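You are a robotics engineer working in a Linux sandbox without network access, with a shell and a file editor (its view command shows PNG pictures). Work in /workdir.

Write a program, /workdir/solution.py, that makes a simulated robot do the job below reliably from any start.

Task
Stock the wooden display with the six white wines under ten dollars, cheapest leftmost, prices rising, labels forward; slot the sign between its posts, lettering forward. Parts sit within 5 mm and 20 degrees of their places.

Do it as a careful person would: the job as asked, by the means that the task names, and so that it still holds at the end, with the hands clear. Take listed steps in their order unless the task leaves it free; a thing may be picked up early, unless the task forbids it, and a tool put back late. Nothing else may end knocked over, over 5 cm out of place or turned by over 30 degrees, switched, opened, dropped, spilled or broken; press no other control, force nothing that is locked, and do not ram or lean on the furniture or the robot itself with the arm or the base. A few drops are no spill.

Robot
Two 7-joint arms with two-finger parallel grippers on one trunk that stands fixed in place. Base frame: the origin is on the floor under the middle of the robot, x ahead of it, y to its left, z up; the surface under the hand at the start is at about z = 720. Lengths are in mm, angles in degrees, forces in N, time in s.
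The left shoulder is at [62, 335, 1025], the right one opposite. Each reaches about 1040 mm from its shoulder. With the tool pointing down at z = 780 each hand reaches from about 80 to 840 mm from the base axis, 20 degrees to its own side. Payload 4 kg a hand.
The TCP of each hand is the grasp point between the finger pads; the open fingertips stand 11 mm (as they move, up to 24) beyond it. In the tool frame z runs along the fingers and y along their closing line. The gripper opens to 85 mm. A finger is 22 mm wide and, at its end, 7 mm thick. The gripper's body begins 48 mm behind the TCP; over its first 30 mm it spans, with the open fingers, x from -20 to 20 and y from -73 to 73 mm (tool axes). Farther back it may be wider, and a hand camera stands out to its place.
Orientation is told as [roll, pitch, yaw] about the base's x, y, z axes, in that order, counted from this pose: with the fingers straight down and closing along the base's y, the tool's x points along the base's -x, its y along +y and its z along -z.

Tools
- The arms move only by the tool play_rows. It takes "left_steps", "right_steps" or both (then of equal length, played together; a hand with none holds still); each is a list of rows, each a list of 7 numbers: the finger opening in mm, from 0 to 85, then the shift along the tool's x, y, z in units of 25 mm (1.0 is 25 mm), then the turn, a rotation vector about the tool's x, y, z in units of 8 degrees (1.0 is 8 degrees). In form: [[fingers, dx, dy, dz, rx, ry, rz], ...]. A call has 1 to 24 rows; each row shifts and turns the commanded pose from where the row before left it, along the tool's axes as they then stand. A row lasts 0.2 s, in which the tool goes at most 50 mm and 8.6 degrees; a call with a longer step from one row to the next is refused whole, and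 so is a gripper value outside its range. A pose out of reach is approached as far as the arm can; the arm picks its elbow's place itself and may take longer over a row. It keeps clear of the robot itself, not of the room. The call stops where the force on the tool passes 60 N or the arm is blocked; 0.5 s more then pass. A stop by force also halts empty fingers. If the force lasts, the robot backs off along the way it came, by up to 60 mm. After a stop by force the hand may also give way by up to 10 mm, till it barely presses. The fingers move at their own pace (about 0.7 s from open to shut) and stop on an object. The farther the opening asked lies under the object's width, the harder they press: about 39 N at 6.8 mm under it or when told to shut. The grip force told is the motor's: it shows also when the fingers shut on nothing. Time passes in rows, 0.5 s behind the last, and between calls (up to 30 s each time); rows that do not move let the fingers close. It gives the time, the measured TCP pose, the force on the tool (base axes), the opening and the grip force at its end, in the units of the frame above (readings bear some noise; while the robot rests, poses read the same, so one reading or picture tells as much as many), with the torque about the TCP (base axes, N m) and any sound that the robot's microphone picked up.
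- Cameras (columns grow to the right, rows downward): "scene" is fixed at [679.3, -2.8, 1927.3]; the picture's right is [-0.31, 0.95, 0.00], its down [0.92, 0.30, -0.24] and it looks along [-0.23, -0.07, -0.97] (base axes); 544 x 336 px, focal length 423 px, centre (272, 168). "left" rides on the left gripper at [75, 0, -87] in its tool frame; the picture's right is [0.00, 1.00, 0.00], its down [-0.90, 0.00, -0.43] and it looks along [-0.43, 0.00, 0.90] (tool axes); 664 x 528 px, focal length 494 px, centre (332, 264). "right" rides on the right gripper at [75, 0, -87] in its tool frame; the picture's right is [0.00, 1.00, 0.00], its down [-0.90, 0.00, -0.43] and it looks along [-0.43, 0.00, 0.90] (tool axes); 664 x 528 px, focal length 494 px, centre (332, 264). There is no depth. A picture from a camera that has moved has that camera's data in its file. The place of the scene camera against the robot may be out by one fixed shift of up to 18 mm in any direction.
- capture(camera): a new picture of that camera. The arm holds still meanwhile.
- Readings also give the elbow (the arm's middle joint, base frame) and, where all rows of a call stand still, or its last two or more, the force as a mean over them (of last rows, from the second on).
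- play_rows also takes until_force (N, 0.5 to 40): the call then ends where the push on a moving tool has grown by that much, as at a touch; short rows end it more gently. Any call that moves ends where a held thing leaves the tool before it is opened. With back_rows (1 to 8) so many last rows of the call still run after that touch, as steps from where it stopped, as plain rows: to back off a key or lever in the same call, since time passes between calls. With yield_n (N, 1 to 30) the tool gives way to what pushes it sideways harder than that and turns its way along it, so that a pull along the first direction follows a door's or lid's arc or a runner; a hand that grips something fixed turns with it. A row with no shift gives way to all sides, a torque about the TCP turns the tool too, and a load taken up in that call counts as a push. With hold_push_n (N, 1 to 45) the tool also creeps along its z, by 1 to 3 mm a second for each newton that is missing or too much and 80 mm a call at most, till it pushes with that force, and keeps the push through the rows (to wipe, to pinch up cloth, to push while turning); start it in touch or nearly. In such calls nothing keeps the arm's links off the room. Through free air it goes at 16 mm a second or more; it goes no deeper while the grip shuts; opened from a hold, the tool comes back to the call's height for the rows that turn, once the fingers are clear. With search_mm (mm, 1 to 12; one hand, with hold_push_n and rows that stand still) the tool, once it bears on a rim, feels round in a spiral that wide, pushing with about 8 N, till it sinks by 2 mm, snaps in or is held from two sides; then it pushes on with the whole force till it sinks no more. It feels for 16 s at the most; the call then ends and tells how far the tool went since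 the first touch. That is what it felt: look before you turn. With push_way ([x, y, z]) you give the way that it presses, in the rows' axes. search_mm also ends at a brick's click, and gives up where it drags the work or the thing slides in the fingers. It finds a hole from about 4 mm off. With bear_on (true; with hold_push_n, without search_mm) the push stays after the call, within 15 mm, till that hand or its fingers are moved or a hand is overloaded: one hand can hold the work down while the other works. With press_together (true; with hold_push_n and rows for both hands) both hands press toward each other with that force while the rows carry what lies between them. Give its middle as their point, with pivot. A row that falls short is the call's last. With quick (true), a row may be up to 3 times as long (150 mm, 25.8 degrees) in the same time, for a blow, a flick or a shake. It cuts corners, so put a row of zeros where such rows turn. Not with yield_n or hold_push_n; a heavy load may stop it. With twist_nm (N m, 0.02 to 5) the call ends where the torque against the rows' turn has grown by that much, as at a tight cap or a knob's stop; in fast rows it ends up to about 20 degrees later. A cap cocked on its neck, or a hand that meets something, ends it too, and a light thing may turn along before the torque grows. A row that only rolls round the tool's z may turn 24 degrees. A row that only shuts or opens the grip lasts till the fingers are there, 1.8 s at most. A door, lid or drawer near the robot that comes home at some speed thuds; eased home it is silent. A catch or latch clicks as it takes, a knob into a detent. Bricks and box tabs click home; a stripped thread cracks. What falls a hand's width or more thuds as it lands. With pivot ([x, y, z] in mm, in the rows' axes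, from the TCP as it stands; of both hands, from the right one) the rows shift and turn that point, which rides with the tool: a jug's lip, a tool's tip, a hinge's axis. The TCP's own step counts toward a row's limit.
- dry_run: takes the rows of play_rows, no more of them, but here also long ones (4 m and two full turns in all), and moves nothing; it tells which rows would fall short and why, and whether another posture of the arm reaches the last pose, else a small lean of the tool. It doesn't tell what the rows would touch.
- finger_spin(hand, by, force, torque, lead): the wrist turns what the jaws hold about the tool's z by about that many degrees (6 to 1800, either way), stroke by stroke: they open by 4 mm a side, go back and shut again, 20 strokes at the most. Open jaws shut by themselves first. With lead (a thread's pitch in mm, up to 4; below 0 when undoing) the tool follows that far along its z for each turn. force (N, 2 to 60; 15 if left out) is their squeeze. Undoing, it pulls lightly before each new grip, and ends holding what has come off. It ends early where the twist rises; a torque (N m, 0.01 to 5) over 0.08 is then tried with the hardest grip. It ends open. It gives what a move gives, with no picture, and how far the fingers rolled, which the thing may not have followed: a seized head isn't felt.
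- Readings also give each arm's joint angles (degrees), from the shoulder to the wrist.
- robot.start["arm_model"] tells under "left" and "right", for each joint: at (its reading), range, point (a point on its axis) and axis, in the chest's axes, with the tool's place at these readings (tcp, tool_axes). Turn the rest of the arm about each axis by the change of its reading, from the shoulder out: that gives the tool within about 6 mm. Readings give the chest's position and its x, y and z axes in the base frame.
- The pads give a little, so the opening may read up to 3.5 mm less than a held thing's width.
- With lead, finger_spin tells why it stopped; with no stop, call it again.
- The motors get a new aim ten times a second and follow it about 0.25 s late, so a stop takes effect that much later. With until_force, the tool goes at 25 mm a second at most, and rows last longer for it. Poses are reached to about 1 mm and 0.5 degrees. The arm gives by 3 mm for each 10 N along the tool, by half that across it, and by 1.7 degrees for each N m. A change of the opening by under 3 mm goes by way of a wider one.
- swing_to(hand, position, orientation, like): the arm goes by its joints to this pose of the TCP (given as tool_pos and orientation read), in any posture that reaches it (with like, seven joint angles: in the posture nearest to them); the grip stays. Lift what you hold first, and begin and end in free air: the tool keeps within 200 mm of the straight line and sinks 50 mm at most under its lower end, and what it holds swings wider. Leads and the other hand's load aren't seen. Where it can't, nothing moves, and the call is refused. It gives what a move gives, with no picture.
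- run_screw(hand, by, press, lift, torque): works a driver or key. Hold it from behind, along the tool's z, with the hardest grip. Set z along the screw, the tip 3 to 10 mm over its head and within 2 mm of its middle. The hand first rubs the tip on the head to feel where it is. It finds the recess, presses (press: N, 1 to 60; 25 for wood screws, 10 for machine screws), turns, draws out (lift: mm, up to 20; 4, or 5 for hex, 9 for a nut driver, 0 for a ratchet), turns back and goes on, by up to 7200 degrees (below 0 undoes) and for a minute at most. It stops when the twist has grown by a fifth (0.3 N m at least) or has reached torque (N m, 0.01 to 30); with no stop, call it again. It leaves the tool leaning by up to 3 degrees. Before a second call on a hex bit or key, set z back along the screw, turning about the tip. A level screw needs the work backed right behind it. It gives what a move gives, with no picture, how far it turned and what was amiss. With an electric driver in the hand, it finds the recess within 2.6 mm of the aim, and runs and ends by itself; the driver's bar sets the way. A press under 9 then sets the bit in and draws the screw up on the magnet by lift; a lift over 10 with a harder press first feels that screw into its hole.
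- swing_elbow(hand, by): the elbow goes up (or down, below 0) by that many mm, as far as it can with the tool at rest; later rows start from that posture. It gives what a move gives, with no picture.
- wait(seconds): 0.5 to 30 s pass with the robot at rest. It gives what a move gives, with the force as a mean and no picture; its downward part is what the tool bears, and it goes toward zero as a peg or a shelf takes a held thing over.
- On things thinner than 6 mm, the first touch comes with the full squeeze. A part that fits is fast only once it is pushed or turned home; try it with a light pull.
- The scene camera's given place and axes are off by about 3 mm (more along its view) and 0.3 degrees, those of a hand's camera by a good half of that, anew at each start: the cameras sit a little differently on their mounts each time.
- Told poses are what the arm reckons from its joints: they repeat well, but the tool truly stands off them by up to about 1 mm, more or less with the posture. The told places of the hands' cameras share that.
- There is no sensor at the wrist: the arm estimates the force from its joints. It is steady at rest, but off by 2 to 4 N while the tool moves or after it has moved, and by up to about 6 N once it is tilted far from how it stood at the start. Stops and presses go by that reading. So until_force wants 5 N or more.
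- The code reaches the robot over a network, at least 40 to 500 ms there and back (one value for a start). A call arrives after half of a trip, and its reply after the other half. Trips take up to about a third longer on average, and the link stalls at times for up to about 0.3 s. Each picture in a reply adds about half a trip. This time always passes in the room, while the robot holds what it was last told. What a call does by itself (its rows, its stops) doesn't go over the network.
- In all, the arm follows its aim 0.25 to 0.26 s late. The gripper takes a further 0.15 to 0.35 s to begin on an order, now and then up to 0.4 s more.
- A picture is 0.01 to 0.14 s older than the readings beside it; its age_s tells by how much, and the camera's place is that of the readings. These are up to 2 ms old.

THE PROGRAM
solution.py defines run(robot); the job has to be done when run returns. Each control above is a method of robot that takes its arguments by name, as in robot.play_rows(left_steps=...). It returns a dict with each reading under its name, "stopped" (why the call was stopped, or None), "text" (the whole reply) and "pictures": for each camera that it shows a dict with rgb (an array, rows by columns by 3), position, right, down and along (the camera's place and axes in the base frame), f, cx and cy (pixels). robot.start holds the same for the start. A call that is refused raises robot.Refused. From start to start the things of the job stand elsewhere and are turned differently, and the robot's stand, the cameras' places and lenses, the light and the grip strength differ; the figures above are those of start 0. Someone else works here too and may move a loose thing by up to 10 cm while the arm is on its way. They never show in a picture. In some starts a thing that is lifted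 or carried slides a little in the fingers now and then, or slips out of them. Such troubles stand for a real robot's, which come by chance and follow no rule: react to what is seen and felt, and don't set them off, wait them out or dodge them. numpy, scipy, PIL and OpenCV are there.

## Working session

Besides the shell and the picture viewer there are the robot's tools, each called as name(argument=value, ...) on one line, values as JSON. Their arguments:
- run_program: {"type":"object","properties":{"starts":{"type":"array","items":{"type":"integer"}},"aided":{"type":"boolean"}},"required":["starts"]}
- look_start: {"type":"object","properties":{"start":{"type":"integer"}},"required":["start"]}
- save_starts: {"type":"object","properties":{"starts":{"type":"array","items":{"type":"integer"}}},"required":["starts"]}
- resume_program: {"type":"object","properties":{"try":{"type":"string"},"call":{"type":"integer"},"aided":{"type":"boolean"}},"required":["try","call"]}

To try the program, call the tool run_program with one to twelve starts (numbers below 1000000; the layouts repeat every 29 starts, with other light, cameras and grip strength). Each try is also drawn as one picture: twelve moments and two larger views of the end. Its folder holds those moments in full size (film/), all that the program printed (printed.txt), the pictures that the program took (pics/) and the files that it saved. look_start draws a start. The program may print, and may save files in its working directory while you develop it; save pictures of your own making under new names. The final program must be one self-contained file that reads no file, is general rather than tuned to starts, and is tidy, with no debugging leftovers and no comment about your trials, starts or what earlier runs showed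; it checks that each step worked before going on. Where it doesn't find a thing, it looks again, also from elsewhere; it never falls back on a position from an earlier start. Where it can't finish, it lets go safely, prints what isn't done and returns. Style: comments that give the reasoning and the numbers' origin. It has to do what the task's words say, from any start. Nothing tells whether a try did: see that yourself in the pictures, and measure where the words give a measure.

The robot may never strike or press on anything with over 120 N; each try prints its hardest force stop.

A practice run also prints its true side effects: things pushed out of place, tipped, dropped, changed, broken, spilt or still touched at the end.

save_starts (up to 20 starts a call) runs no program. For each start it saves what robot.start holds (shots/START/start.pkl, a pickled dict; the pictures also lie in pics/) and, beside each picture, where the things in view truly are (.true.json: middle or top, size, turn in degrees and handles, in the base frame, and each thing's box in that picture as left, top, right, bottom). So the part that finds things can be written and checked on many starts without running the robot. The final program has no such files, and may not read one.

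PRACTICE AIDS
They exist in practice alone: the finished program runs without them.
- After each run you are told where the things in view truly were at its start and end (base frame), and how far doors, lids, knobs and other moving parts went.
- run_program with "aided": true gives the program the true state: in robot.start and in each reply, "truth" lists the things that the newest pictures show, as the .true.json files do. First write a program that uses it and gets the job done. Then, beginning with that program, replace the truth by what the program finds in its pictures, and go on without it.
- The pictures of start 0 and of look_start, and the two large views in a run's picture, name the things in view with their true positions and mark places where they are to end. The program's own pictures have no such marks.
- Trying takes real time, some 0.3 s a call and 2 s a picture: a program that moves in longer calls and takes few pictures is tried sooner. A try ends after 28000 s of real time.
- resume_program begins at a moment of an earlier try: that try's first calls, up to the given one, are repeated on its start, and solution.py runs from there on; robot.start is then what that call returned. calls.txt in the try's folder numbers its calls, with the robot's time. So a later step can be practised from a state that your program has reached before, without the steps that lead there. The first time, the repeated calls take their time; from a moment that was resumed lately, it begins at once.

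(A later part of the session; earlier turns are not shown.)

```bash
cd /workdir && cut -c1-200 runs/022_start2/log.txt
```

```text
[47 85] SURVEY display [523.6 -35. ] -0.02 sign [313.8 -35.1] -0.01 9
[47 85]      the bottle at (382, -157) facing 70 True riesl err [-1.9 -0.8  0. ] f1 tilt 0
[47 85]      the bottle at (497, 293) facing 48 True sauvi err [-1.2 -0.6  0. ] f-2 tilt 0
[47 85]      the bottle at (293, -285) facing 158 True riesl err [ -90.5 -128.     0. ] f89 tilt 0
[47 85]      the bottle at (520, -555) facing -34 True cheni err [-1.   0.3  0. ] f-1 tilt 0
[47 85]      the bottle at (486, -387) facing -178 True viogn err [-1.3  0.8  0. ] f-1 tilt 0
[47 85]      the bottle at (377, 222) facing 104 True chard err [-1.7 -0.4  0. ] f-2 tilt 0
[47 85]      the bottle at (484, 455) facing -150 True semil? err [-1.5 -0.4  0. ] f0 tilt 0
[47 85]      the bottle at (294, 345) facing -166 False merlo? err [-1.2  0.6  0. ] f0 tilt 0
[47 85]      the bottle at (334, 467) facing 40 True pinot err [-1.1 -0.7  0. ] f-2 tilt 0
[52 114] TAG the bottle for $10.99 at (293, -285) 1.62 musca
[56 119] TAG the bottle for $6.99 at (382, -157) 1.85 riesl
[61 128] TAG the bottle for $5.99 at (334, 467) 1.30 pinot
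[64 132] TAG the bottle for $8.99 at (497, 293) 1.74 sauvi
[68 137] TAG the bottle for $12.49 at (484, 455) 1.56 semil
[71 141] TAG the bottle for $8.49 at (377, 222) 1.75 chard
[77 153] TAG the bottle for $7.49 at (520, -555) 1.73 cheni
[81 162]    stop read_tag stopped in row 4 (right hand): the force on the tool passed its limit at 60 N (the readings are from after the
[81 162]    raised in read_tag the right arm didn't get through: stopped in row 4 (right hand): the force on the tool passed its limit at 60 N (the readings are from after the stop); the commanded pos
[130 235] SURVEY display [523.6 -35. ] -0.02 sign [313.7 -35.1] -0.00 10
[130 235]      the bottle for $6.99 at (382, -157) facing 70 True riesl err [-2.  -0.6  0. ] f1 tilt 0
[130 235]      the bottle for $8.99 at (497, 293) facing 48 True sauvi err [-1.3 -0.6  0. ] f-2 tilt 0
[130 235]      the bottle at (486, -387) facing -178 True viogn err [-1.1  0.9  0. ] f-1 tilt 0
[130 235]      the bottle for $7.49 at (520, -556) facing -34 True cheni err [-0.9  0.1  0. ] f-1 tilt 0
[130 235]      the bottle for $10.99 at (293, -285) facing 156 True musca? err [-1.2  0.5  0. ] f0 tilt 0
[130 235]      the bottle for $8.49 at (377, 222) facing 104 True chard err [-1.8 -0.4  0. ] f-2 tilt 0
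[130 235]      the bottle at (293, 345) facing -166 False merlo? err [-1.3  0.5  0. ] f0 tilt 0
[130 235]      the bottle for $12.49 at (484, 455) facing -150 True semil? err [-1.6 -0.3  0. ] f0 tilt 0
[130 235]      the bottle at (293, -545) facing 138 False gamay? err [-1.3 -0.2  0. ] f-2 tilt 0
[130 235]      the bottle for $5.99 at (334, 467) facing 42 True pinot err [-1.3 -0.7  0. ] f0 tilt 0
[130 235] MOVE the bottle at (486, -387) right [ 486. -387.  983.    0.    0.    0.] -> [ 486. -387. 1041.  -30.    0.    0.] cost 15 6
[133 248]    close [1.8 0. ] viogn err [-2.9  1.1  0. ] f-1 tilt 0
[136 256]    took 29.6 [ 1.1 -0.1  0.7]
[138 258]    sink 2.0 at 0 [ 484. -388.  775.] 29.6 [  0.    1.6 -12.7] viogn err [-3.3  0.2 -2.3] f-1 tilt 0
[140 261]    sink 2.5 at 5 [ 488. -387.  778.] 29.6 [ -0.1   0.1 -12.8] viogn err [-1.5  1.3 -2.5] f29 tilt 0
[142 266]    stood [-0.6 -0.1 -2.5]
[145 270]    close [0.7 2. ] viogn err [-1.5  2.6  0. ] f1 tilt 0
[148 278] TAG the bottle for $9.79 at (486, -386) 1.68 viogn
[148 278] MOVE the bottle for $9.79 at (486, -386) right [ 486. -386.  983.  -35.    0.    0.] -> [ 524. -260. 1041.   -9.    0.    0.] cost 375 10
[151 288]    close [0.3 2. ] viogn err [-1.6  2.8  0. ] f-1 tilt 0
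[154 295]    took 29.6 [-0.7 -1.9  0.8]
[156 297]    sink 2.0 at 0 [ 486. -385.  776.] 29.6 [  0.    2.5 -13.4] viogn err [-1.8  2.6 -2.4] f-1 tilt 0
[158 305]    sink 3.0 at 9 [ 524. -259.  778.] 29.6 [  0.9   0.3 -13.9] viogn err [-3.4  1.5 -3. ] f-27 tilt 0
[160 310]    stood [ 0.1 -0.3 -2.6]
[163 314]    close [0.9 4. ] viogn err [-2.5  1.4  0. ] f-3 tilt 0
[163 314] MOVE the bottle for $6.99 at (382, -157) left [ 382. -157.  983. -105.   30.    0.] -> [ 524.  100. 1041.    5.   30.    0.] cost 701 23
[169 329]    close [1.6 0. ] riesl err [-0.9  0.5  0. ] f1 tilt 0
[172 336]    took 29.2 [4.  2.  1.2]
[174 338]    sink 0.5 at 0 [ 384. -155.  777.] 29.2 [ -3.1   0.  -14.3] riesl err [ 1.9  1.2 -0.4] f1 tilt 0
[176 346]    sink 0 at 10 [419.  -3. 778.] 29.2 [ -1.4  -1.1 -15.7] riesl err [ 0.6 -0.4  0.7] f-49 tilt 0
[178 354]    sink 0 at 20 [506.  92. 778.] 29.2 [ -2.7  -2.4 -14.4] riesl err [ 1.1  1.  -0.1] f-99 tilt 0
[180 356]    sink 0 at 22 [524. 100. 777.] 29.2 [ -3.2  -1.8 -13.5] riesl err [ 0.2  1.3 -0.2] f-109 tilt 0
[182 361]    stood [-0.  -1.2 -0.3]
[185 364]    close [1.6 0. ] riesl err [0.4 0.5 0. ] f1 tilt 0
[185 364] MOVE the bottle for $8.49 at (377, 222) left [377. 222. 983. -60.  15.   0.] -> [ 524.  -80. 1041.   16.   15.    0.] cost 741 24
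[188 372]    close [0.3 0. ] chard err [-1.8 -0.1  0. ] f-2 tilt 0
[191 379]    took 30.0 [3.  1.6 0.9]
[193 380]    sink 0.0 at 0 [377. 223. 744.] 30.0 [ -0.4  -0.9 -14.5] chard err [-0.7  1.5 -0.9] f-2 tilt 0
[195 387]    sink 1.5 at 10 [399. 103. 777.] 30.0 [ -1.4  -0.3 -13.9] chard err [ 0.2 -1.2 -0.3] f-12 tilt 1
[199 400]    sink 1.0 at 20 [475. -51. 778.] 30.0 [ -2.1  -1.6 -13.3] chard err [2.3 2.3 1.2] f-63 tilt 1
[201 404]    sink 0.0 at 23 [525. -80. 778.] 30.0 [ -1.6  -2.1 -13.7] chard err [0.2 0.9 0.1] f-78 tilt 0
[203 409]    stood [-0.6 -0.7  1. ]
[206 413]    close [1.7 0. ] chard err [0.1 0.1 0. ] f-2 tilt 0
[206 413] MOVE the bottle for $5.99 at (334, 467) left [334. 467. 983. -45.   0.   0.] -> [ 524.  190. 1041.   93.    0.    0.] cost 961 29
[211 423]    close [0.2 2. ] pinot err [-1.5 -0.6  0. ] f2 tilt 0
[214 430]    took 29.6 [1.6 2.  0.8]
[216 431]    sink 1.5 at 0 [333. 468. 742.] 29.6 [ -2.2  -2.4 -13.8] pinot err [-1.2  1.7 -1.6] f2 tilt 0
[218 438]    sink 1.0 at 10 [390. 375. 745.] 29.6 [ -0.5  -1.  -13.4] pinot err [-0.3  0.8 -1. ] f-47 tilt 0
[220 446]    sink 2.0 at 20 [407. 215. 777.] 29.6 [ -1.   -2.4 -11.4] pinot err [ 0.1 -0.9 -1.4] f-97 tilt 1
[224 455]    sink 2.0 at 28 [524. 190. 777.] 29.6 [ -0.5  -0.7 -12.5] pinot err [ 1.1 -0.7 -1. ] f-137 tilt 1
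[227 459]    sink 1.0 at 28 [522. 192. 759.] 29.6 [ -1.   -2.2 -11.4] pinot err [-0.1  1.   0.2] f-136 tilt 1
[229 461]    sink 1.0 at 28 [522. 192. 767.] 29.6 [ -1.4  -2.  -14.2] pinot err [0.5 1.1 0.2] f-136 tilt 1
[231 465]    stood [ 0.5 -3.7 -0.2]
[234 469]    close [1.6 0. ] pinot err [1.3 0.6 0. ] f0 tilt 0
[234 469] MOVE the bottle for $7.49 at (520, -556) right [ 520. -556.  983.  100.    0.    0.] -> [ 524.   10. 1041.  -46.    0.    0.] cost 1298 43
[240 481]    close [2.8 4. ] cheni err [-0.5 -2.7  0. ] f3 tilt 0
[243 488]    took 29.6 [2.9 0.  1.5]
[245 490]    sink 0 at 0 [ 520. -559.  745.] 29.6 [ -1.5   0.3 -11.9] cheni err [ 0.5 -2.1  0.7] f3 tilt 0
[247 495]    sink 0.0 at 10 [ 482. -466.  744.] 29.6 [ -2.2  -0.2 -15.2] cheni err [ 0.3 -1.6  0.2] f3 tilt 0
[249 504]    sink 0 at 20 [ 407. -317.  778.] 29.6 [ -2.5   0.6 -12.8] cheni err [-1.4 -2.  -0.1] f38 tilt 0
[251 513]    sink 0.0 at 30 [ 401. -122.  778.] 29.6 [ -2.3  -0.1 -14.5] cheni err [-2.7 -0.6  0.8] f89 tilt 0
[253 522]    sink 0 at 40 [485.   8. 778.] 29.6 [ -1.8  -0.2 -13.5] cheni err [-1.7  1.1  0.6] f139 tilt 0
[255 525]    sink 0 at 42 [526.   9. 778.] 29.6 [ -2.8   0.5 -13.2] cheni err [-1.5  1.   0.7] f149 tilt 0
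[257 530]    stood [-0.8  1.   0.4]
[260 534]    close [1.4 0. ] cheni err [-0.6  2.   0. ] f-1 tilt 0
[260 534] MOVE the bottle for $8.99 at (497, 293) left [ 497.  293.  983. -130.   30.    0.] -> [ 524. -170. 1041.    2.   30.    0.] cost 1548 40
[267 546]    close [1.4 2. ] sauvi err [-1.4  0.9  0. ] f-4 tilt 0
[270 553]    took 29.2 [2.6 1.2 0.3]
[272 555]    sink 1.0 at 0 [497. 295. 777.] 29.2 [ -0.6   0.9 -12.5] sauvi err [-0.7  0.5 -0.3] f-5 tilt 0
[274 561]    sink 1.5 at 10 [410. 262. 776.] 29.2 [  0.5   1.2 -12.3] sauvi err [-0.5 -0.6 -0.8] f-5 tilt 0
[276 569]    sink 0 at 20 [398.  92. 779.] 29.2 [  0.    0.2 -12.6] sauvi err [ 2.1 -1.1  0. ] f-46 tilt 0
[279 579]    sink 0.5 at 30 [ 398. -106.  776.] 29.2 [  0.5  -0.7 -11.7] sauvi err [ 2.3 -0.5 -1. ] f-96 tilt 0
[283 591]    sink 1.0 at 39 [ 523. -168.  778.] 29.2 [ -0.4  -1.6 -13.4] sauvi err [ 2.   2.5 -0.5] f-136 tilt 0
[286 595]    sink 0.0 at 39 [ 524. -171.  761.] 29.2 [ 0.3 -1.3 -9. ] sauvi err [2.6 2.2 0.5] f-136 tilt 0
[288 597]    sink 1.0 at 39 [ 522. -172.  766.] 29.2 [ -1.1  -1.9 -10.9] sauvi err [ 2.2  2.2 -0.6] f-136 tilt 0
[291 600]    sink 1.0 at 39 [ 521. -171.  760.] 29.2 [-0.4 -1.6 -8.5] sauvi err [ 2.8  0.4 -0.4] f-136 tilt 0
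[293 602]    sink 1.0 at 39 [ 521. -169.  766.] 29.2 [ -0.8  -0.1 -14.2] sauvi err [ 2.8  1.7 -0.3] f-136 tilt 0
[295 607]    stood [ 3.8 -1.1 -0.6]
[298 611]    close [2.2 0. ] sauvi err [-0.   0.1  0. ] f-2 tilt 0
[348 687] SURVEY display [523.6 -35. ] -0.02 sign [313.6 -34.8] 0.06 10
[348 687]      the bottle for $6.99 at (522, 99) facing -180 True riesl err [-0.7  0.6  0. ] f1 tilt 0
[348 687]      the bottle for $10.99 at (293, -285) facing 158 True musca? err [-1.2  0.5  0. ] f2 tilt 0
[348 687]      the bottle for $8.99 at (524, -171) facing -178 True sauvi err [-1.5  0.6  0. ] f0 tilt 0
[348 687]      the bottle at (293, 345) facing -164 False merlo? err [-1.4  0.4  0. ] f2 tilt 0
[348 687]      the bottle for $5.99 at (522, 189) facing -178 True pinot err [-0.7  0.8  0. ] f2 tilt 0
[348 687]      the bottle for $9.79 at (526, -260) facing -180 True viogn err [-1.4  0.8  0. ] f1 tilt 0
[348 687]      the bottle for $12.49 at (484, 455) facing -150 True semil? err [-1.7 -0.3  0. ] f0 tilt 0
[348 687]      the bottle for $8.49 at (523, -81) facing -180 True chard err [-1.   0.6  0. ] f-2 tilt 0
[348 687]      the bottle for $7.49 at (524, 9) facing -180 True cheni err [-1.1 -0.1  0. ] f-1 tilt 0
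[348 687]      the bottle at (293, -544) facing 142 False gamay? err [-1.1  0.5  0. ] f2 tilt 0
[348 687] SIGN left [313.6 -34.8 809.  -89.9  30.    0. ] 0.0 104
[363 726]    watch [-0.  -0.3 -3.5]
[363 726]    corners [  28.7  163.9   30.9 -175.2] [1106.9 1132.4] [ 3.2  0.7 -1.9] grip [-43.2   0.   74.9] [ 0.6 -0.1 -3. ] [1109.0, 1230.0]
[365 730]    watch [-0.  -0.5  0.5]
[365 730]    corners [  75.3  164.6   74.2 -174.5] [1112.2 1137.1] [ 3.7  2.2 -1.3] grip [-42.6   0.   74.7] [ 0.6  0.5 -2. ] [1114.0, 1234.0]
[367 734]    watch [ 0.  -0.  -0.5]
[367 734]    corners [  76.4  165.6   75.6 -173.7] [1089.4 1110.2] [ 2.9  2.  -0.8] grip [-42.8   0.   75.2] [ 0.5 -0.2 -1.8] [1091.0, 1208.0]
[369 736]    watch [-0.  -0.3  0.5]
[369 736]    corners [  74.9  170.6   75.3 -168.5] [1088.  1113.8] [ 4.5 -1.6 -2. ] grip [-42.3   0.   74.9] [ 0.4  0.6 -1.7] [1089.0, 1212.0]
[371 739]    watch [-0.  -2.8 -0.4]
[371 739]    corners [  75.1  170.2   74.1 -169.4] [1079.9 1097.7] [ 4.4 -1.1  3.6] grip [-40.1   0.   76.7] [-0.4 -0.1 -1.8] [1081.0, 1195.0]
[371 739]    tried (75.0, 1.5) False
[372 739]    watch [0. 0. 0.]
[372 739]    corners [  75.1  170.2   74.1 -169.4] [1079.9 1097.7] [ 4.4 -1.1  3.6] grip [-40.1   0.   76.7] [-0.4 -0.1 -1.8] [1081.0, 1195.0]
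[374 744]    watch [ 0.  -0.9  0. ]
[374 744]    corners [  74.1  170.8   75.2 -168.7] [1110.8 1127.4] [ 2.6  0.7 -2.3] grip [-39.3   0.   77.1] [-0.4  0.3 -1.5] [1112.0, 1225.0]
[376 747]    watch [-0.   0.   0.5]
[376 747]    corners [  76.9  165.    78.5 -174.2] [1112.7 1135.2] [ 3.5  0.6 -0.8] grip [-39.1   0.   76.6] [ 0.3 -0.5 -1.6] [1114.0, 1233.0]
[378 750]    watch [ 0.   0.5 -0.5]
[378 750]    corners [  77.3  164.8   76.5 -174.2] [1087.2 1112.7] [ 4.5  1.2 -1.3] grip [-39.8   0.   76.9] [ 0.5  0.8 -1.7] [1089.0, 1209.0]
[380 752]    watch [-0.  -0.9 -0.4]
[380 752]    corners [  78.3  169.7   77.9 -169.1] [1085.6 1114.1] [ 2.5 -1.3 -2.4] grip [-39.2   0.   77.7] [ 0.9  0.3 -1.8] [1088.0, 1211.0]
[382 755]    watch [-0.  -0.4  0.5]
[382 755]    corners [  77.5  171.    76.3 -169. ] [1086.3 1090.5] [ 2.7 -2.7  0.3] grip [-38.6   0.   77.4] [ 0.4  0.6 -2.1] [1088.0, 1187.0]
[384 758]    watch [ 0.  -0.5 -1. ]
[384 758]    corners [  77.2  170.8   76.3 -169.2] [1064.8 1064.8] [ 3.9 -2.2  0.3] grip [-38.6   0.   78.6] [ 0.  -0.3 -2.7] [1068.0, 1163.0]
[386 762]    watch [0.  0.8 0. ]
[386 762]    corners [  76.2  171.8   76.3 -168.2] [1042.1 1042.4] [ 5.8 -3.1  1. ] grip [-39.3   0.   78.2] [ 0.9  0.8 -2.2] [1045.0, 1140.0]
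[386 762]    tried (77.5, 2.0) True
[389 768]    watch [ 0.   1.5 -1. ]
[394 779] cpu 81
```

```bash
cd /workdir && ls && wc -l src/* && cat build.sh && cat src/00_doc.py src/10_model.py src/20_arm.py
```

```text
__pycache__
build.sh
build_aided.sh
dev
pics
runs
shots
solution.py
src
start0
tmp
    1 src/00_doc.py
  318 src/10_model.py
  173 src/20_arm.py
  227 src/30_plan.py
   84 src/35_views.py
  109 src/40_see.py
  136 src/42_bottle.py
  194 src/44_survey.py
   71 src/50_sign.py
  137 src/60_eyes.py
  272 src/70_carry.py
  137 src/80_job.py
 1859 total
cat src/*.py > solution.py; [ "$1" = dev ] && cat dev/wrap.py >> solution.py; python -m py_compile solution.py && wc -l solution.py
"""Stocks the wooden display with the six white wines under ten dollars and slots its sign."""
import itertools
from dataclasses import dataclass, field

import cv2
import numpy as np
from scipy import ndimage, optimize, sparse
from scipy.sparse.csgraph import dijkstra
from scipy.spatial import Delaunay
from scipy.spatial.transform import Rotation

# ---------------------------------------------------------------------------------------------
# The things of the job. Sizes (mm) are measured on the things themselves; places never are.
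# ---------------------------------------------------------------------------------------------

TABLE_Z = 720.0
BOTTLE_HEIGHT, BODY_RADIUS, SHOULDER_HEIGHT = 296.0, 37.5, 215.0
BOTTLE_WEIGHT = 12.7                    # N
TAG_REACH = 53.0                        # the tag's lower corners, from the bottle's axis
POCKET_COUNT, POCKET_PITCH, POCKET_RADIUS = 6, 90.0, 40.0
RIM_Z, POCKET_FLOOR_Z = 760.0, 738.0
DISPLAY_BOX = (-60.0, 100.0, 288.0)     # front, back and half length, from the pockets' middle
POST_BACK, POST_SIDE, POST_TOP_Z, SLOT_FLOOR_Z = 75.0, 170.0, 1100.0, 1045.0
WALL_SIDE = 612.0                       # the table ends at a wall, this far left of the display
SIGN_LENGTH, SIGN_HEIGHT, SIGN_THICKNESS, SIGN_STAND_Z = 340.0, 95.0, 6.0, 726.0

UP = np.array([0.0, 0.0, 1.0])
SIDES = ("left", "right")


class Trouble(Exception):
    """A step could not be done; the message says which."""


def norm(vectors):
    return np.linalg.norm(vectors, axis=-1)


def unit(vectors):
    return vectors / np.maximum(norm(vectors), 1e-9)[..., None]


def wrap(degrees):
    return (degrees + 180.0) % 360.0 - 180.0


def level(degrees):
    """Horizontal unit vector(s) with that bearing."""
    angle = np.radians(degrees)
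    return np.stack([np.cos(angle), np.sin(angle), np.zeros_like(angle)], -1)


def bearing(vectors):
    return np.degrees(np.arctan2(vectors[..., 1], vectors[..., 0]))


@dataclass(eq=False)
class Bottle:
    foot: np.ndarray                    # middle of its underside
    facing: float = None                # bearing of its label, and of the tag that hangs over it
    white: bool = None
    price: int = None                   # cents
    tag_tried: bool = False             # since it last moved
    found_at: tuple = None              # foot and facing, if it was moved only to read its tag
    failed_grips: list = field(default_factory=list)    # (arm, pose) that could not be reached

    @property
    def top(self):
        return self.foot + BOTTLE_HEIGHT * UP

    @property
    def in_pocket(self):
        return self.foot[2] > (TABLE_Z + POCKET_FLOOR_Z) / 2

    def cylinders(self):
        """Body, neck and tag as (x, y, radius, top); a tag not yet found may hang on any side."""
        x, y, z = self.foot
        neck = [(x, y, 17, z + BOTTLE_HEIGHT)]
        if self.facing is None:
            return neck + [(x, y, TAG_REACH, z + SHOULDER_HEIGHT)]
        tag = [(*half[:2], 11, z + SHOULDER_HEIGHT) for half in tag_middles(self.foot, self.facing)]
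        return neck + [(x, y, BODY_RADIUS, z + SHOULDER_HEIGHT)] + tag

    def __str__(self):
        price = "" if self.price is None else " for $%.2f" % (self.price / 100)
        return "the bottle%s at (%.0f, %.0f)" % (price, *self.foot[:2])


@dataclass
class Frame:
    """Place of the display or the sign: the first axis runs to its back, the second to its left."""
    origin: np.ndarray
    yaw: float

    def at(self, back, left, height=0.0):
        back, left, height = (np.asarray(a, float)[..., None] for a in (back, left, height))
        return self.origin + back * level(self.yaw) + left * level(self.yaw + 90) + height * UP

    @property
    def axes(self):
        return np.array([level(self.yaw), level(self.yaw + 90), UP]).T

    def local(self, points):
        offsets = points - self.origin
        return offsets @ level(self.yaw), offsets @ level(self.yaw + 90)


def pocket_left(index):
    """How far left of the display's middle a pocket lies; 0 is the leftmost, seen from the front."""
    return ((POCKET_COUNT - 1) / 2 - index) * POCKET_PITCH


# ---------------------------------------------------------------------------------------------
# Arm and hand. A pose is (x, y, z, heading, tilt, bank): the fingers lean from straight down
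# toward the heading by the tilt, with the camera on their upper side, and the bank rolls all that
# about the heading. With no bank the fingers close along a level line, as an upright neck wants.
# ---------------------------------------------------------------------------------------------

UPPER_ARM, FOREARM, HAND = 420.8, 314.3, 309.5      # link lengths, from the robot's arm model
ARM_WEIGHTS = np.array([19.6, 19.6, 9.8])           # N: such an arm, lumped at elbow, wrist, hand
SHOULDER_TORQUE = 34.9                  # N m; with these weights the shoulder stalls at 35.4
CAMERA_IN_TOOL = np.array([75.0, 0.0, -87.0])
CAMERA_SQUINT = 25.6                    # degrees between the camera's view and the fingers
FINGERS_DOWN = np.diag([-1.0, 1.0, -1.0])           # tool axes at the orientation [0, 0, 0]
OPEN, NECK_OPENING, NECK_WIDTH = 85.0, 62.0, 30.0   # 62 leaves 16 mm on each side of a neck


def make_pose(position, heading, tilt, bank=0.0):
    position = np.asarray(position, float)
    return np.stack(np.broadcast_arrays(*np.moveaxis(position, -1, 0), heading, tilt, bank), -1)


def tool_axes(poses):
    """The tool's x, y and z as the columns of a matrix, for each pose."""
    tilt, bank = np.radians(poses[..., 4:5]), np.radians(poses[..., 5:6])
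    ahead, left = level(poses[..., 3]), level(poses[..., 3] + 90)
    up = UP * np.cos(bank) - left * np.sin(bank)
    x = ahead * np.cos(tilt) + up * np.sin(tilt)
    z = ahead * np.sin(tilt) - up * np.cos(tilt)
    return np.stack([x, np.cross(z, x), z], -1)


def pose_from_axes(position, axes):
    closing = axes[:, 1]
    ahead = level(bearing(closing) + 90)
    up = np.cross(closing, ahead)
    tilt = np.degrees(np.arctan2(axes[:, 2] @ ahead, -axes[:, 2] @ up))
    return make_pose(position, bearing(ahead), tilt, -np.degrees(np.arcsin(closing[2])))


def shifted(poses, by):
    return poses + np.concatenate([by, np.zeros_like(by)], -1)


def backed_off(poses, distance):
    return shifted(poses, -distance * tool_axes(poses)[..., 2])


def camera_pose(eye, heading, slant):
    """Pose with the camera at eye, looking toward the heading, slant degrees off straight down."""
    pose = make_pose(eye, heading, slant + CAMERA_SQUINT)
    return shifted(pose, -tool_axes(pose) @ CAMERA_IN_TOOL)


def densify(waypoints, step, turn):
    """Poses along the waypoints, at most step mm and turn degrees apart, with both ends."""
    waypoints = np.asarray(waypoints, float)
    moves = np.diff(waypoints, axis=0)
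    lengths = np.maximum(norm(moves[:, :3]) / step, norm(moves[:, 3:]) / turn)
    along = np.concatenate([[0.0], np.cumsum(lengths + 1e-6)])
    wanted = np.linspace(0.0, along[-1], int(np.ceil(along[-1])) + 1)
    return np.stack([np.interp(wanted, along, column) for column in waypoints.T], -1)


def turn_between(start, end, axis):
    return np.degrees(np.arctan2(np.sum(np.cross(start, end) * axis, -1), np.sum(start * end, -1)))


def posture(shoulder, poses, load=0.0):
    """Elbow, wrist and ease of the arm with its elbow up, which is the posture that it is kept in.

    The ease is the room, in degrees, to the nearest limit. The limits lie 4 to 15 degrees inside
    the joints' ranges, and keep off the straight arm, the straight wrist and the spot over the
    shoulder, where joints would have to spin. Spare torque counts 4 degrees for each N m.
    """
    axes = tool_axes(poses)
    wrist = poses[..., :3] - HAND * axes[..., 2]
    span = wrist - shoulder
    distance, outward = norm(span), norm(span[..., :2])
    cosine = (UPPER_ARM ** 2 + distance ** 2 - FOREARM ** 2) / (2 * UPPER_ARM * distance)
    rise = (np.arctan2(span[..., 2], outward) + np.arccos(np.clip(cosine, -1, 1)))[..., None]
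    upper = level(bearing(span)) * np.cos(rise) + UP * np.sin(rise)
    elbow = shoulder + UPPER_ARM * upper
    fore = unit(wrist - elbow)
    hinge = unit(np.cross(fore, axes[..., 2]))
    elbow_bend = np.degrees(np.arccos(np.clip(np.sum(upper * fore, -1), -1, 1)))
    wrist_bend = turn_between(fore, axes[..., 2], hinge)
    forearm_roll = turn_between(level(bearing(span) + 90), hinge, fore)
    hand_roll = turn_between(hinge, -axes[..., 1], axes[..., 2])
    weights = zip((elbow, wrist, poses[..., :3]), ARM_WEIGHTS + [0, 0, load])
    torque = sum(weight * np.sum((place - shoulder) * level(bearing(span)), -1) / 1000
                 for place, weight in weights)
    ease = np.min([elbow_bend - 14, 138 - elbow_bend, wrist_bend - 10, 113 - wrist_bend,
                   125 - abs(forearm_roll), 160 - abs(hand_roll), 100 - abs(bearing(span)),
                   (outward - 110) / 3, 4 * (SHOULDER_TORQUE - torque)], 0)
    return elbow, wrist, ease


def hand_balls(opening):
    """Balls (x, y, z, radius in the tool frame) that cover fingers, body, camera and wrist."""
    half = opening / 2
    pairs = [(0, half + 5, 14, 13), (0, half + 8, -6, 14), (0, half + 18, -28, 18),
             (0, 36 + half / 2, -48, 19), (0, 36 + half / 2, -70, 19), (0, 16, -68, 22),
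             (58, 24, -146, 24)]
    middle = [(0, 0, -115, 42), (0, 0, -160, 44), (0, 0, -205, 44), (0, 0, -255, 50),
              (0, 0, -HAND, 56), (81, 0, -97, 24), (-42, 0, -89, 19), (-42, 0, -110, 19)]
    return np.array(pairs + [(x, -y, z, r) for x, y, z, r in pairs] + middle, float)


def arm_balls(shoulder, poses, opening, load=0.0):
    """Centres (pose, ball, 3) and radii of the balls that cover hand and forearm; and the ease.

    The balls grow toward the elbow, which strays by up to 70 mm between two corrections.
    """
    elbow, wrist, ease = posture(shoulder, poses, load)
    balls = hand_balls(opening)
    hand = poses[..., None, :3] + balls[:, :3] @ np.swapaxes(tool_axes(poses), -1, -2)
    shares = np.array([0.25, 0.5, 0.75, 1.0])[:, None]
    fore = wrist[..., None, :] + shares * (elbow - wrist)[..., None, :]
    return np.concatenate([hand, fore], -2), np.r_[balls[:, 3], 55, 70, 90, 125], ease


def tag_middles(feet, facing):
    """The two halves of a tag, seen from above: 44 mm out from the axis, 11 mm to each side."""
    return np.stack([feet + 44 * level(facing) + side * level(facing + 90) for side in (-11, 11)], -2)


class Obstacles:
    """What hand and load must miss: upright cylinders (x, y, radius, top), the wall, balls."""

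    def __init__(self, cylinders, wall, balls=None):
        self.cylinders = np.reshape(cylinders, (-1, 4))
        self.wall, self.balls = wall, balls

    def room(self, centres, radii):
        """The least clearance of each set of balls."""
        lowest = (centres[..., 2] - radii).min(initial=1e4)
        x, y, radius, top = self.cylinders[self.cylinders[:, 3] > lowest - 60].T
        aside = np.hypot(centres[..., 0:1] - x, centres[..., 1:2] - y) - radius
        above = centres[..., 2:3] - top
        gap = np.where(above > 0, np.hypot(np.maximum(aside, 0), above), aside)
        gap = np.minimum(gap.min(-1, initial=1e3), self.wall - centres[..., 1])
        gap = np.minimum(gap, centres[..., 2] - TABLE_Z)
        if self.balls is not None:
            apart = norm(centres[..., None, :] - self.balls[0]) - self.balls[1]
            gap = np.minimum(gap, apart.min(-1))
        return (gap - radii).min(-1)

    def room_beside(self, points, radius):
        """Clearance, seen from above, of discs at these points from all that is taller."""
        x, y, own_radius, top = self.cylinders.T
        aside = np.hypot(points[..., 0:1] - x, points[..., 1:2] - y) - own_radius
        aside = np.where(top + 10 > points[..., 2:3], aside, 1e3)
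        return np.minimum(aside.min(-1, initial=1e3), self.wall - points[..., 1]) - radius


class World:
    """What is known of the table."""

    def __init__(self):
        self.bottles, self.display, self.sign = [], None, None
        self.table = None               # hull of the places where things were seen to stand
        self.in_doubt = True            # then anything may stand anywhere, up to the posts' tops

    @property
    def middle(self):
        return 0.0 if self.display is None else self.display.origin[1]

    @property
    def wall(self):
        """Its y. Until the display is found, as near as leaves room for the robot's trunk."""
        return 520.0 if self.display is None else self.middle + WALL_SIDE

    def pocket(self, index):
        return self.display.at(0, pocket_left(index), POCKET_FLOOR_Z)

    def off_display(self, points):
        """Distance from the display's outline, seen from above; 0 over it."""
        back, left = self.display.local(points)
        front_edge, back_edge, half = DISPLAY_BOX
        return np.hypot(back - np.clip(back, front_edge, back_edge), np.maximum(abs(left) - half, 0))

    def off_sign(self, points):
        back, left = self.sign.local(points)
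        return np.hypot(back, np.maximum(abs(left) - SIGN_LENGTH / 2, 0))

    def over_table(self, points):
        return self.table.find_simplex(points[..., :2]) >= 0

    def note_table(self):
        """The table is convex, so it lies under the hull of all that stands on it."""
        front_edge, back_edge, half = DISPLAY_BOX
        corners = self.display.at([front_edge, back_edge] * 2, [half, half, -half, -half])
        self.table = Delaunay(np.array([b.foot for b in self.bottles] + list(corners))[:, :2])

    def obstacles(self, without=None, more=(), balls=None):
        cylinders = [*more] + [part for bottle in self.bottles if bottle is not without
                               for part in bottle.cylinders()]
        if self.in_doubt:
            cylinders.append((0, 0, 5000, POST_TOP_Z))
        if self.sign is not None and self.sign is not without:
            top = self.sign.origin[2] + SIGN_HEIGHT
            ends = SIGN_LENGTH / 2 - 5
            cylinders += [(*p[:2], 9, top) for p in self.sign.at(0, np.linspace(-ends, ends, 16))]
        if self.display is not None:
            cylinders += [(*p[:2], 18, POST_TOP_Z)
                          for p in self.display.at(POST_BACK, [POST_SIDE, -POST_SIDE])]
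        return Obstacles(cylinders, self.wall, balls)



# ---------------------------------------------------------------------------------------------
# Moving an arm
# ---------------------------------------------------------------------------------------------

ROWS_PER_CALL = 24
FREE_PACE, CARRY_PACE = (45.0, 8.0), (20.0, 6.0)    # mm and degrees a row
LIFT_PACE, FINE_PACE = (10.0, 3.0), (5.0, 1.5)
APPROACH = 75.0                         # along the fingers; their tips then clear a cap by 18 mm
TOUCH = 7.0                             # N; the force reading wanders by up to 4 N in motion
MAST = (-60, 0, 55, 3000)               # x, y, radius and top of the pole on the robot's trunk
ELBOW_UP = [0, -10, 0, 90, 0, 70, 0]    # joint angles with all four roll joints mid-range
ELBOW_RADIUS = 60.0


class Arm:
    """One arm: turns poses into rows, keeps its elbow up and finds free ways."""

    def __init__(self, robot, side, world):
        self.robot, self.side, self.world = robot, side, world
        self.outward = 1 if side == "left" else -1
        self.shoulder = (np.array(robot.start["chest position"])
                         + robot.start["arm_model"][side]["point"][1])
        self.other = None
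        self.opening = OPEN
        self.reply = robot.start

    def reading(self, name):
        return np.array(self.reply["%s_%s" % (self.side, name)], float)

    @property
    def pose(self):
        """As measured. Every call starts from it, so that errors don't add up."""
        turn = Rotation.from_euler("xyz", self.reading("orientation"), degrees=True)
        return pose_from_axes(self.reading("tool_pos"), turn.as_matrix() @ FINGERS_DOWN)

    def home(self):
        """Well over the bottles and posts, clear of the wall and of the other arm's work."""
        return make_pose([450.0, 0.8 * self.world.middle + self.outward * 400.0, 1250.0], 0.0, 25.0)

    def obstacles(self, without=None, other_at=None):
        """All that stands in this arm's way: the things, the robot's fixed parts, the other arm.

        The robot keeps its own distance from itself, so its parts count 25 mm thicker.
        """
        other_at = self.other.pose if other_at is None else other_at
        centres, radii, _ = arm_balls(self.other.shoulder, other_at, OPEN)
        fixed = [MAST, (*self.shoulder[:2], 72, 1200), (*self.other.shoulder[:2], 90, 1500)]
        return self.world.obstacles(without, fixed, (centres, radii + 25))

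    def margins(self, poses, obstacles, opening, load=0.0):
        """Clearance (mm) and ease (degrees) at each pose."""
        centres, radii, ease = arm_balls(self.shoulder, poses, opening, load)
        room = np.full(ease.shape, -9.0)
        room[ease > -9] = obstacles.room(centres[ease > -9], radii)
        return room, ease

    def play(self, poses, **options):
        """One call of rows from the measured pose through these poses."""
        poses = np.vstack([self.pose, poses])
        axes = tool_axes(poses)
        shifts = np.einsum("nij,ni->nj", axes[:-1], np.diff(poses[:, :3], axis=0)) / 25
        turns = Rotation.from_matrix(np.swapaxes(axes[:-1], 1, 2) @ axes[1:]).as_rotvec(degrees=True)
        rows = np.column_stack([np.full(len(shifts), self.opening), shifts, turns / 8])
        self.reply = self.robot.play_rows(**{self.side + "_steps": rows.tolist()}, **options)
        if not self.reply["stopped"] and norm(self.pose[:3] - poses[-1, :3]) > 8:
            return "the hand fell short of its aim"
        return self.reply["stopped"]

    def follow(self, waypoints, pace, **options):
        """Goes along the waypoints. Returns why it stopped early, or None.

        The arm lets its elbow wander sideways, by up to half of the wrist's travel. So a call goes
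        no farther than leaves the elbow off the wall, and a strayed elbow is raised again.
        """
        waypoints = np.array(waypoints, float)
        while len(waypoints):
            waypoints[:, 3] += 360 * round((self.pose[3] - waypoints[0, 3]) / 360)
            poses = densify(np.vstack([self.pose, waypoints]), *pace)
            travel = np.cumsum(norm(np.diff(posture(self.shoulder, poses)[1], axis=0)))
            elbow_room = self.world.wall - ELBOW_RADIUS - self.reading("elbow")[1]
            count = np.clip(np.searchsorted(travel, min(1.3 * elbow_room, 250)), 1, ROWS_PER_CALL)
            stopped = self.play(poses[1:count + 1], **options)
            if stopped:
                return stopped
            waypoints = poses[count + 1:]
            strayed = norm(self.reading("elbow") - posture(self.shoulder, self.pose)[0])
            if strayed > 70 and pace in (FREE_PACE, CARRY_PACE):
                self.reply = self.robot.swing_elbow(hand=self.side, by=150)
                if not len(waypoints):          # the swing leaves the tool a little off
                    return self.play(poses[-1:])
        return None

    def set_fingers(self, opening):
        self.opening = opening
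        self.play([self.pose, self.pose])

    def rest(self):
        """Lets a load that has shifted settle, for a steady reading of force and fingers."""
        self.reply = self.robot.wait(seconds=1.5)

    def let_go(self, opening):
        self.set_fingers(opening)
        self.follow([backed_off(self.pose, APPROACH)], CARRY_PACE)

    def rise(self):
        """Straight up to where a swing, which may sink by 50 mm, passes over everything."""
        self.follow([shifted(self.pose, max(1230 - self.pose[2], 0) * UP)], FREE_PACE)

    def swing_home(self):
        """From high up, by the joints, into the posture that posture() describes."""
        pose = self.home()
        orientation = Rotation.from_matrix(tool_axes(pose) @ FINGERS_DOWN).as_euler("xyz", True)
        self.reply = self.robot.swing_to(hand=self.side, position=pose[:3].tolist(),
                                         orientation=orientation.tolist(), like=ELBOW_UP)

    def way_to(self, goal, opening):
        """Waypoints to the goal, or None: straight, else by one or two points in the air."""
        obstacles, start = self.obstacles(), self.pose
        ends = np.array([start, goal])
        end_room, end_ease = self.margins(ends, obstacles, opening)

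        def is_free(way):
            poses = densify(way, 12.0, 4.0)
            if posture(self.shoulder, poses)[2].min() < min(end_ease.min(), 0) - 1:
                return False
            # Near an end the hand may be as close to things as it is there; farther on, 25 mm off.
            from_ends = norm(poses[:, None, :3] - ends[:, :3])
            needed = np.minimum((np.maximum(end_room, -5) - 3 + 0.1 * from_ends).min(1), 25)
            return (self.margins(poses, obstacles, opening)[0] >= needed).all()

        ways, chance = [], np.random.default_rng(0)
        for turn in (wrap(goal[3] - start[3]) + np.array([0, 360, -360])):
            if abs(turn) > 330:
                continue
            end = np.r_[goal[:3], start[3] + turn, goal[4:]]
            ways.append([start, end])
            for count in range(150):
                rise = [0, 0, chance.uniform(0, 250), 0, 0, 0]
                scatter = np.array([1, 1, 0.5, 0.3, 0.2, 0]) * count * chance.normal(size=(2, 6))
                ways.append([start, start + rise + scatter[0] / 2, end + rise + scatter[1] / 2, end])
                ways.append([start, (start + end) / 2 + rise + scatter[0], end])
        ways.sort(key=lambda way: norm(np.diff(way, axis=0) * [1, 1, 1, 3, 3, 3]).sum())
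        return next((way for way in ways if is_free(way)), None)

    def travel(self, goal, opening):
        way = self.way_to(goal, max(opening, self.opening))
        if way is None:
            return False
        self.opening = opening
        stopped = self.follow(way, FREE_PACE)
        if stopped:
            raise Trouble("the %s arm didn't get through: %s" % (self.side, stopped))
        return True

    @property
    def wound(self):
        """While the upper arm stands upright, joints 1 and 3 wind up against each other."""
        return abs(self.reading("joint angles")[2]) > 60

    def park(self):
        there = norm(self.pose[:3] - self.home()[:3]) < 10 or self.travel(self.home(), self.opening)
        if not there:
            self.rise()
        if self.wound or not there:
            self.swing_home()

    def go(self, goal, opening=OPEN):
        """Takes the empty hand to the goal. False if no free way is found."""
        if self.wound:
            self.park()
        return self.travel(goal, opening)
```

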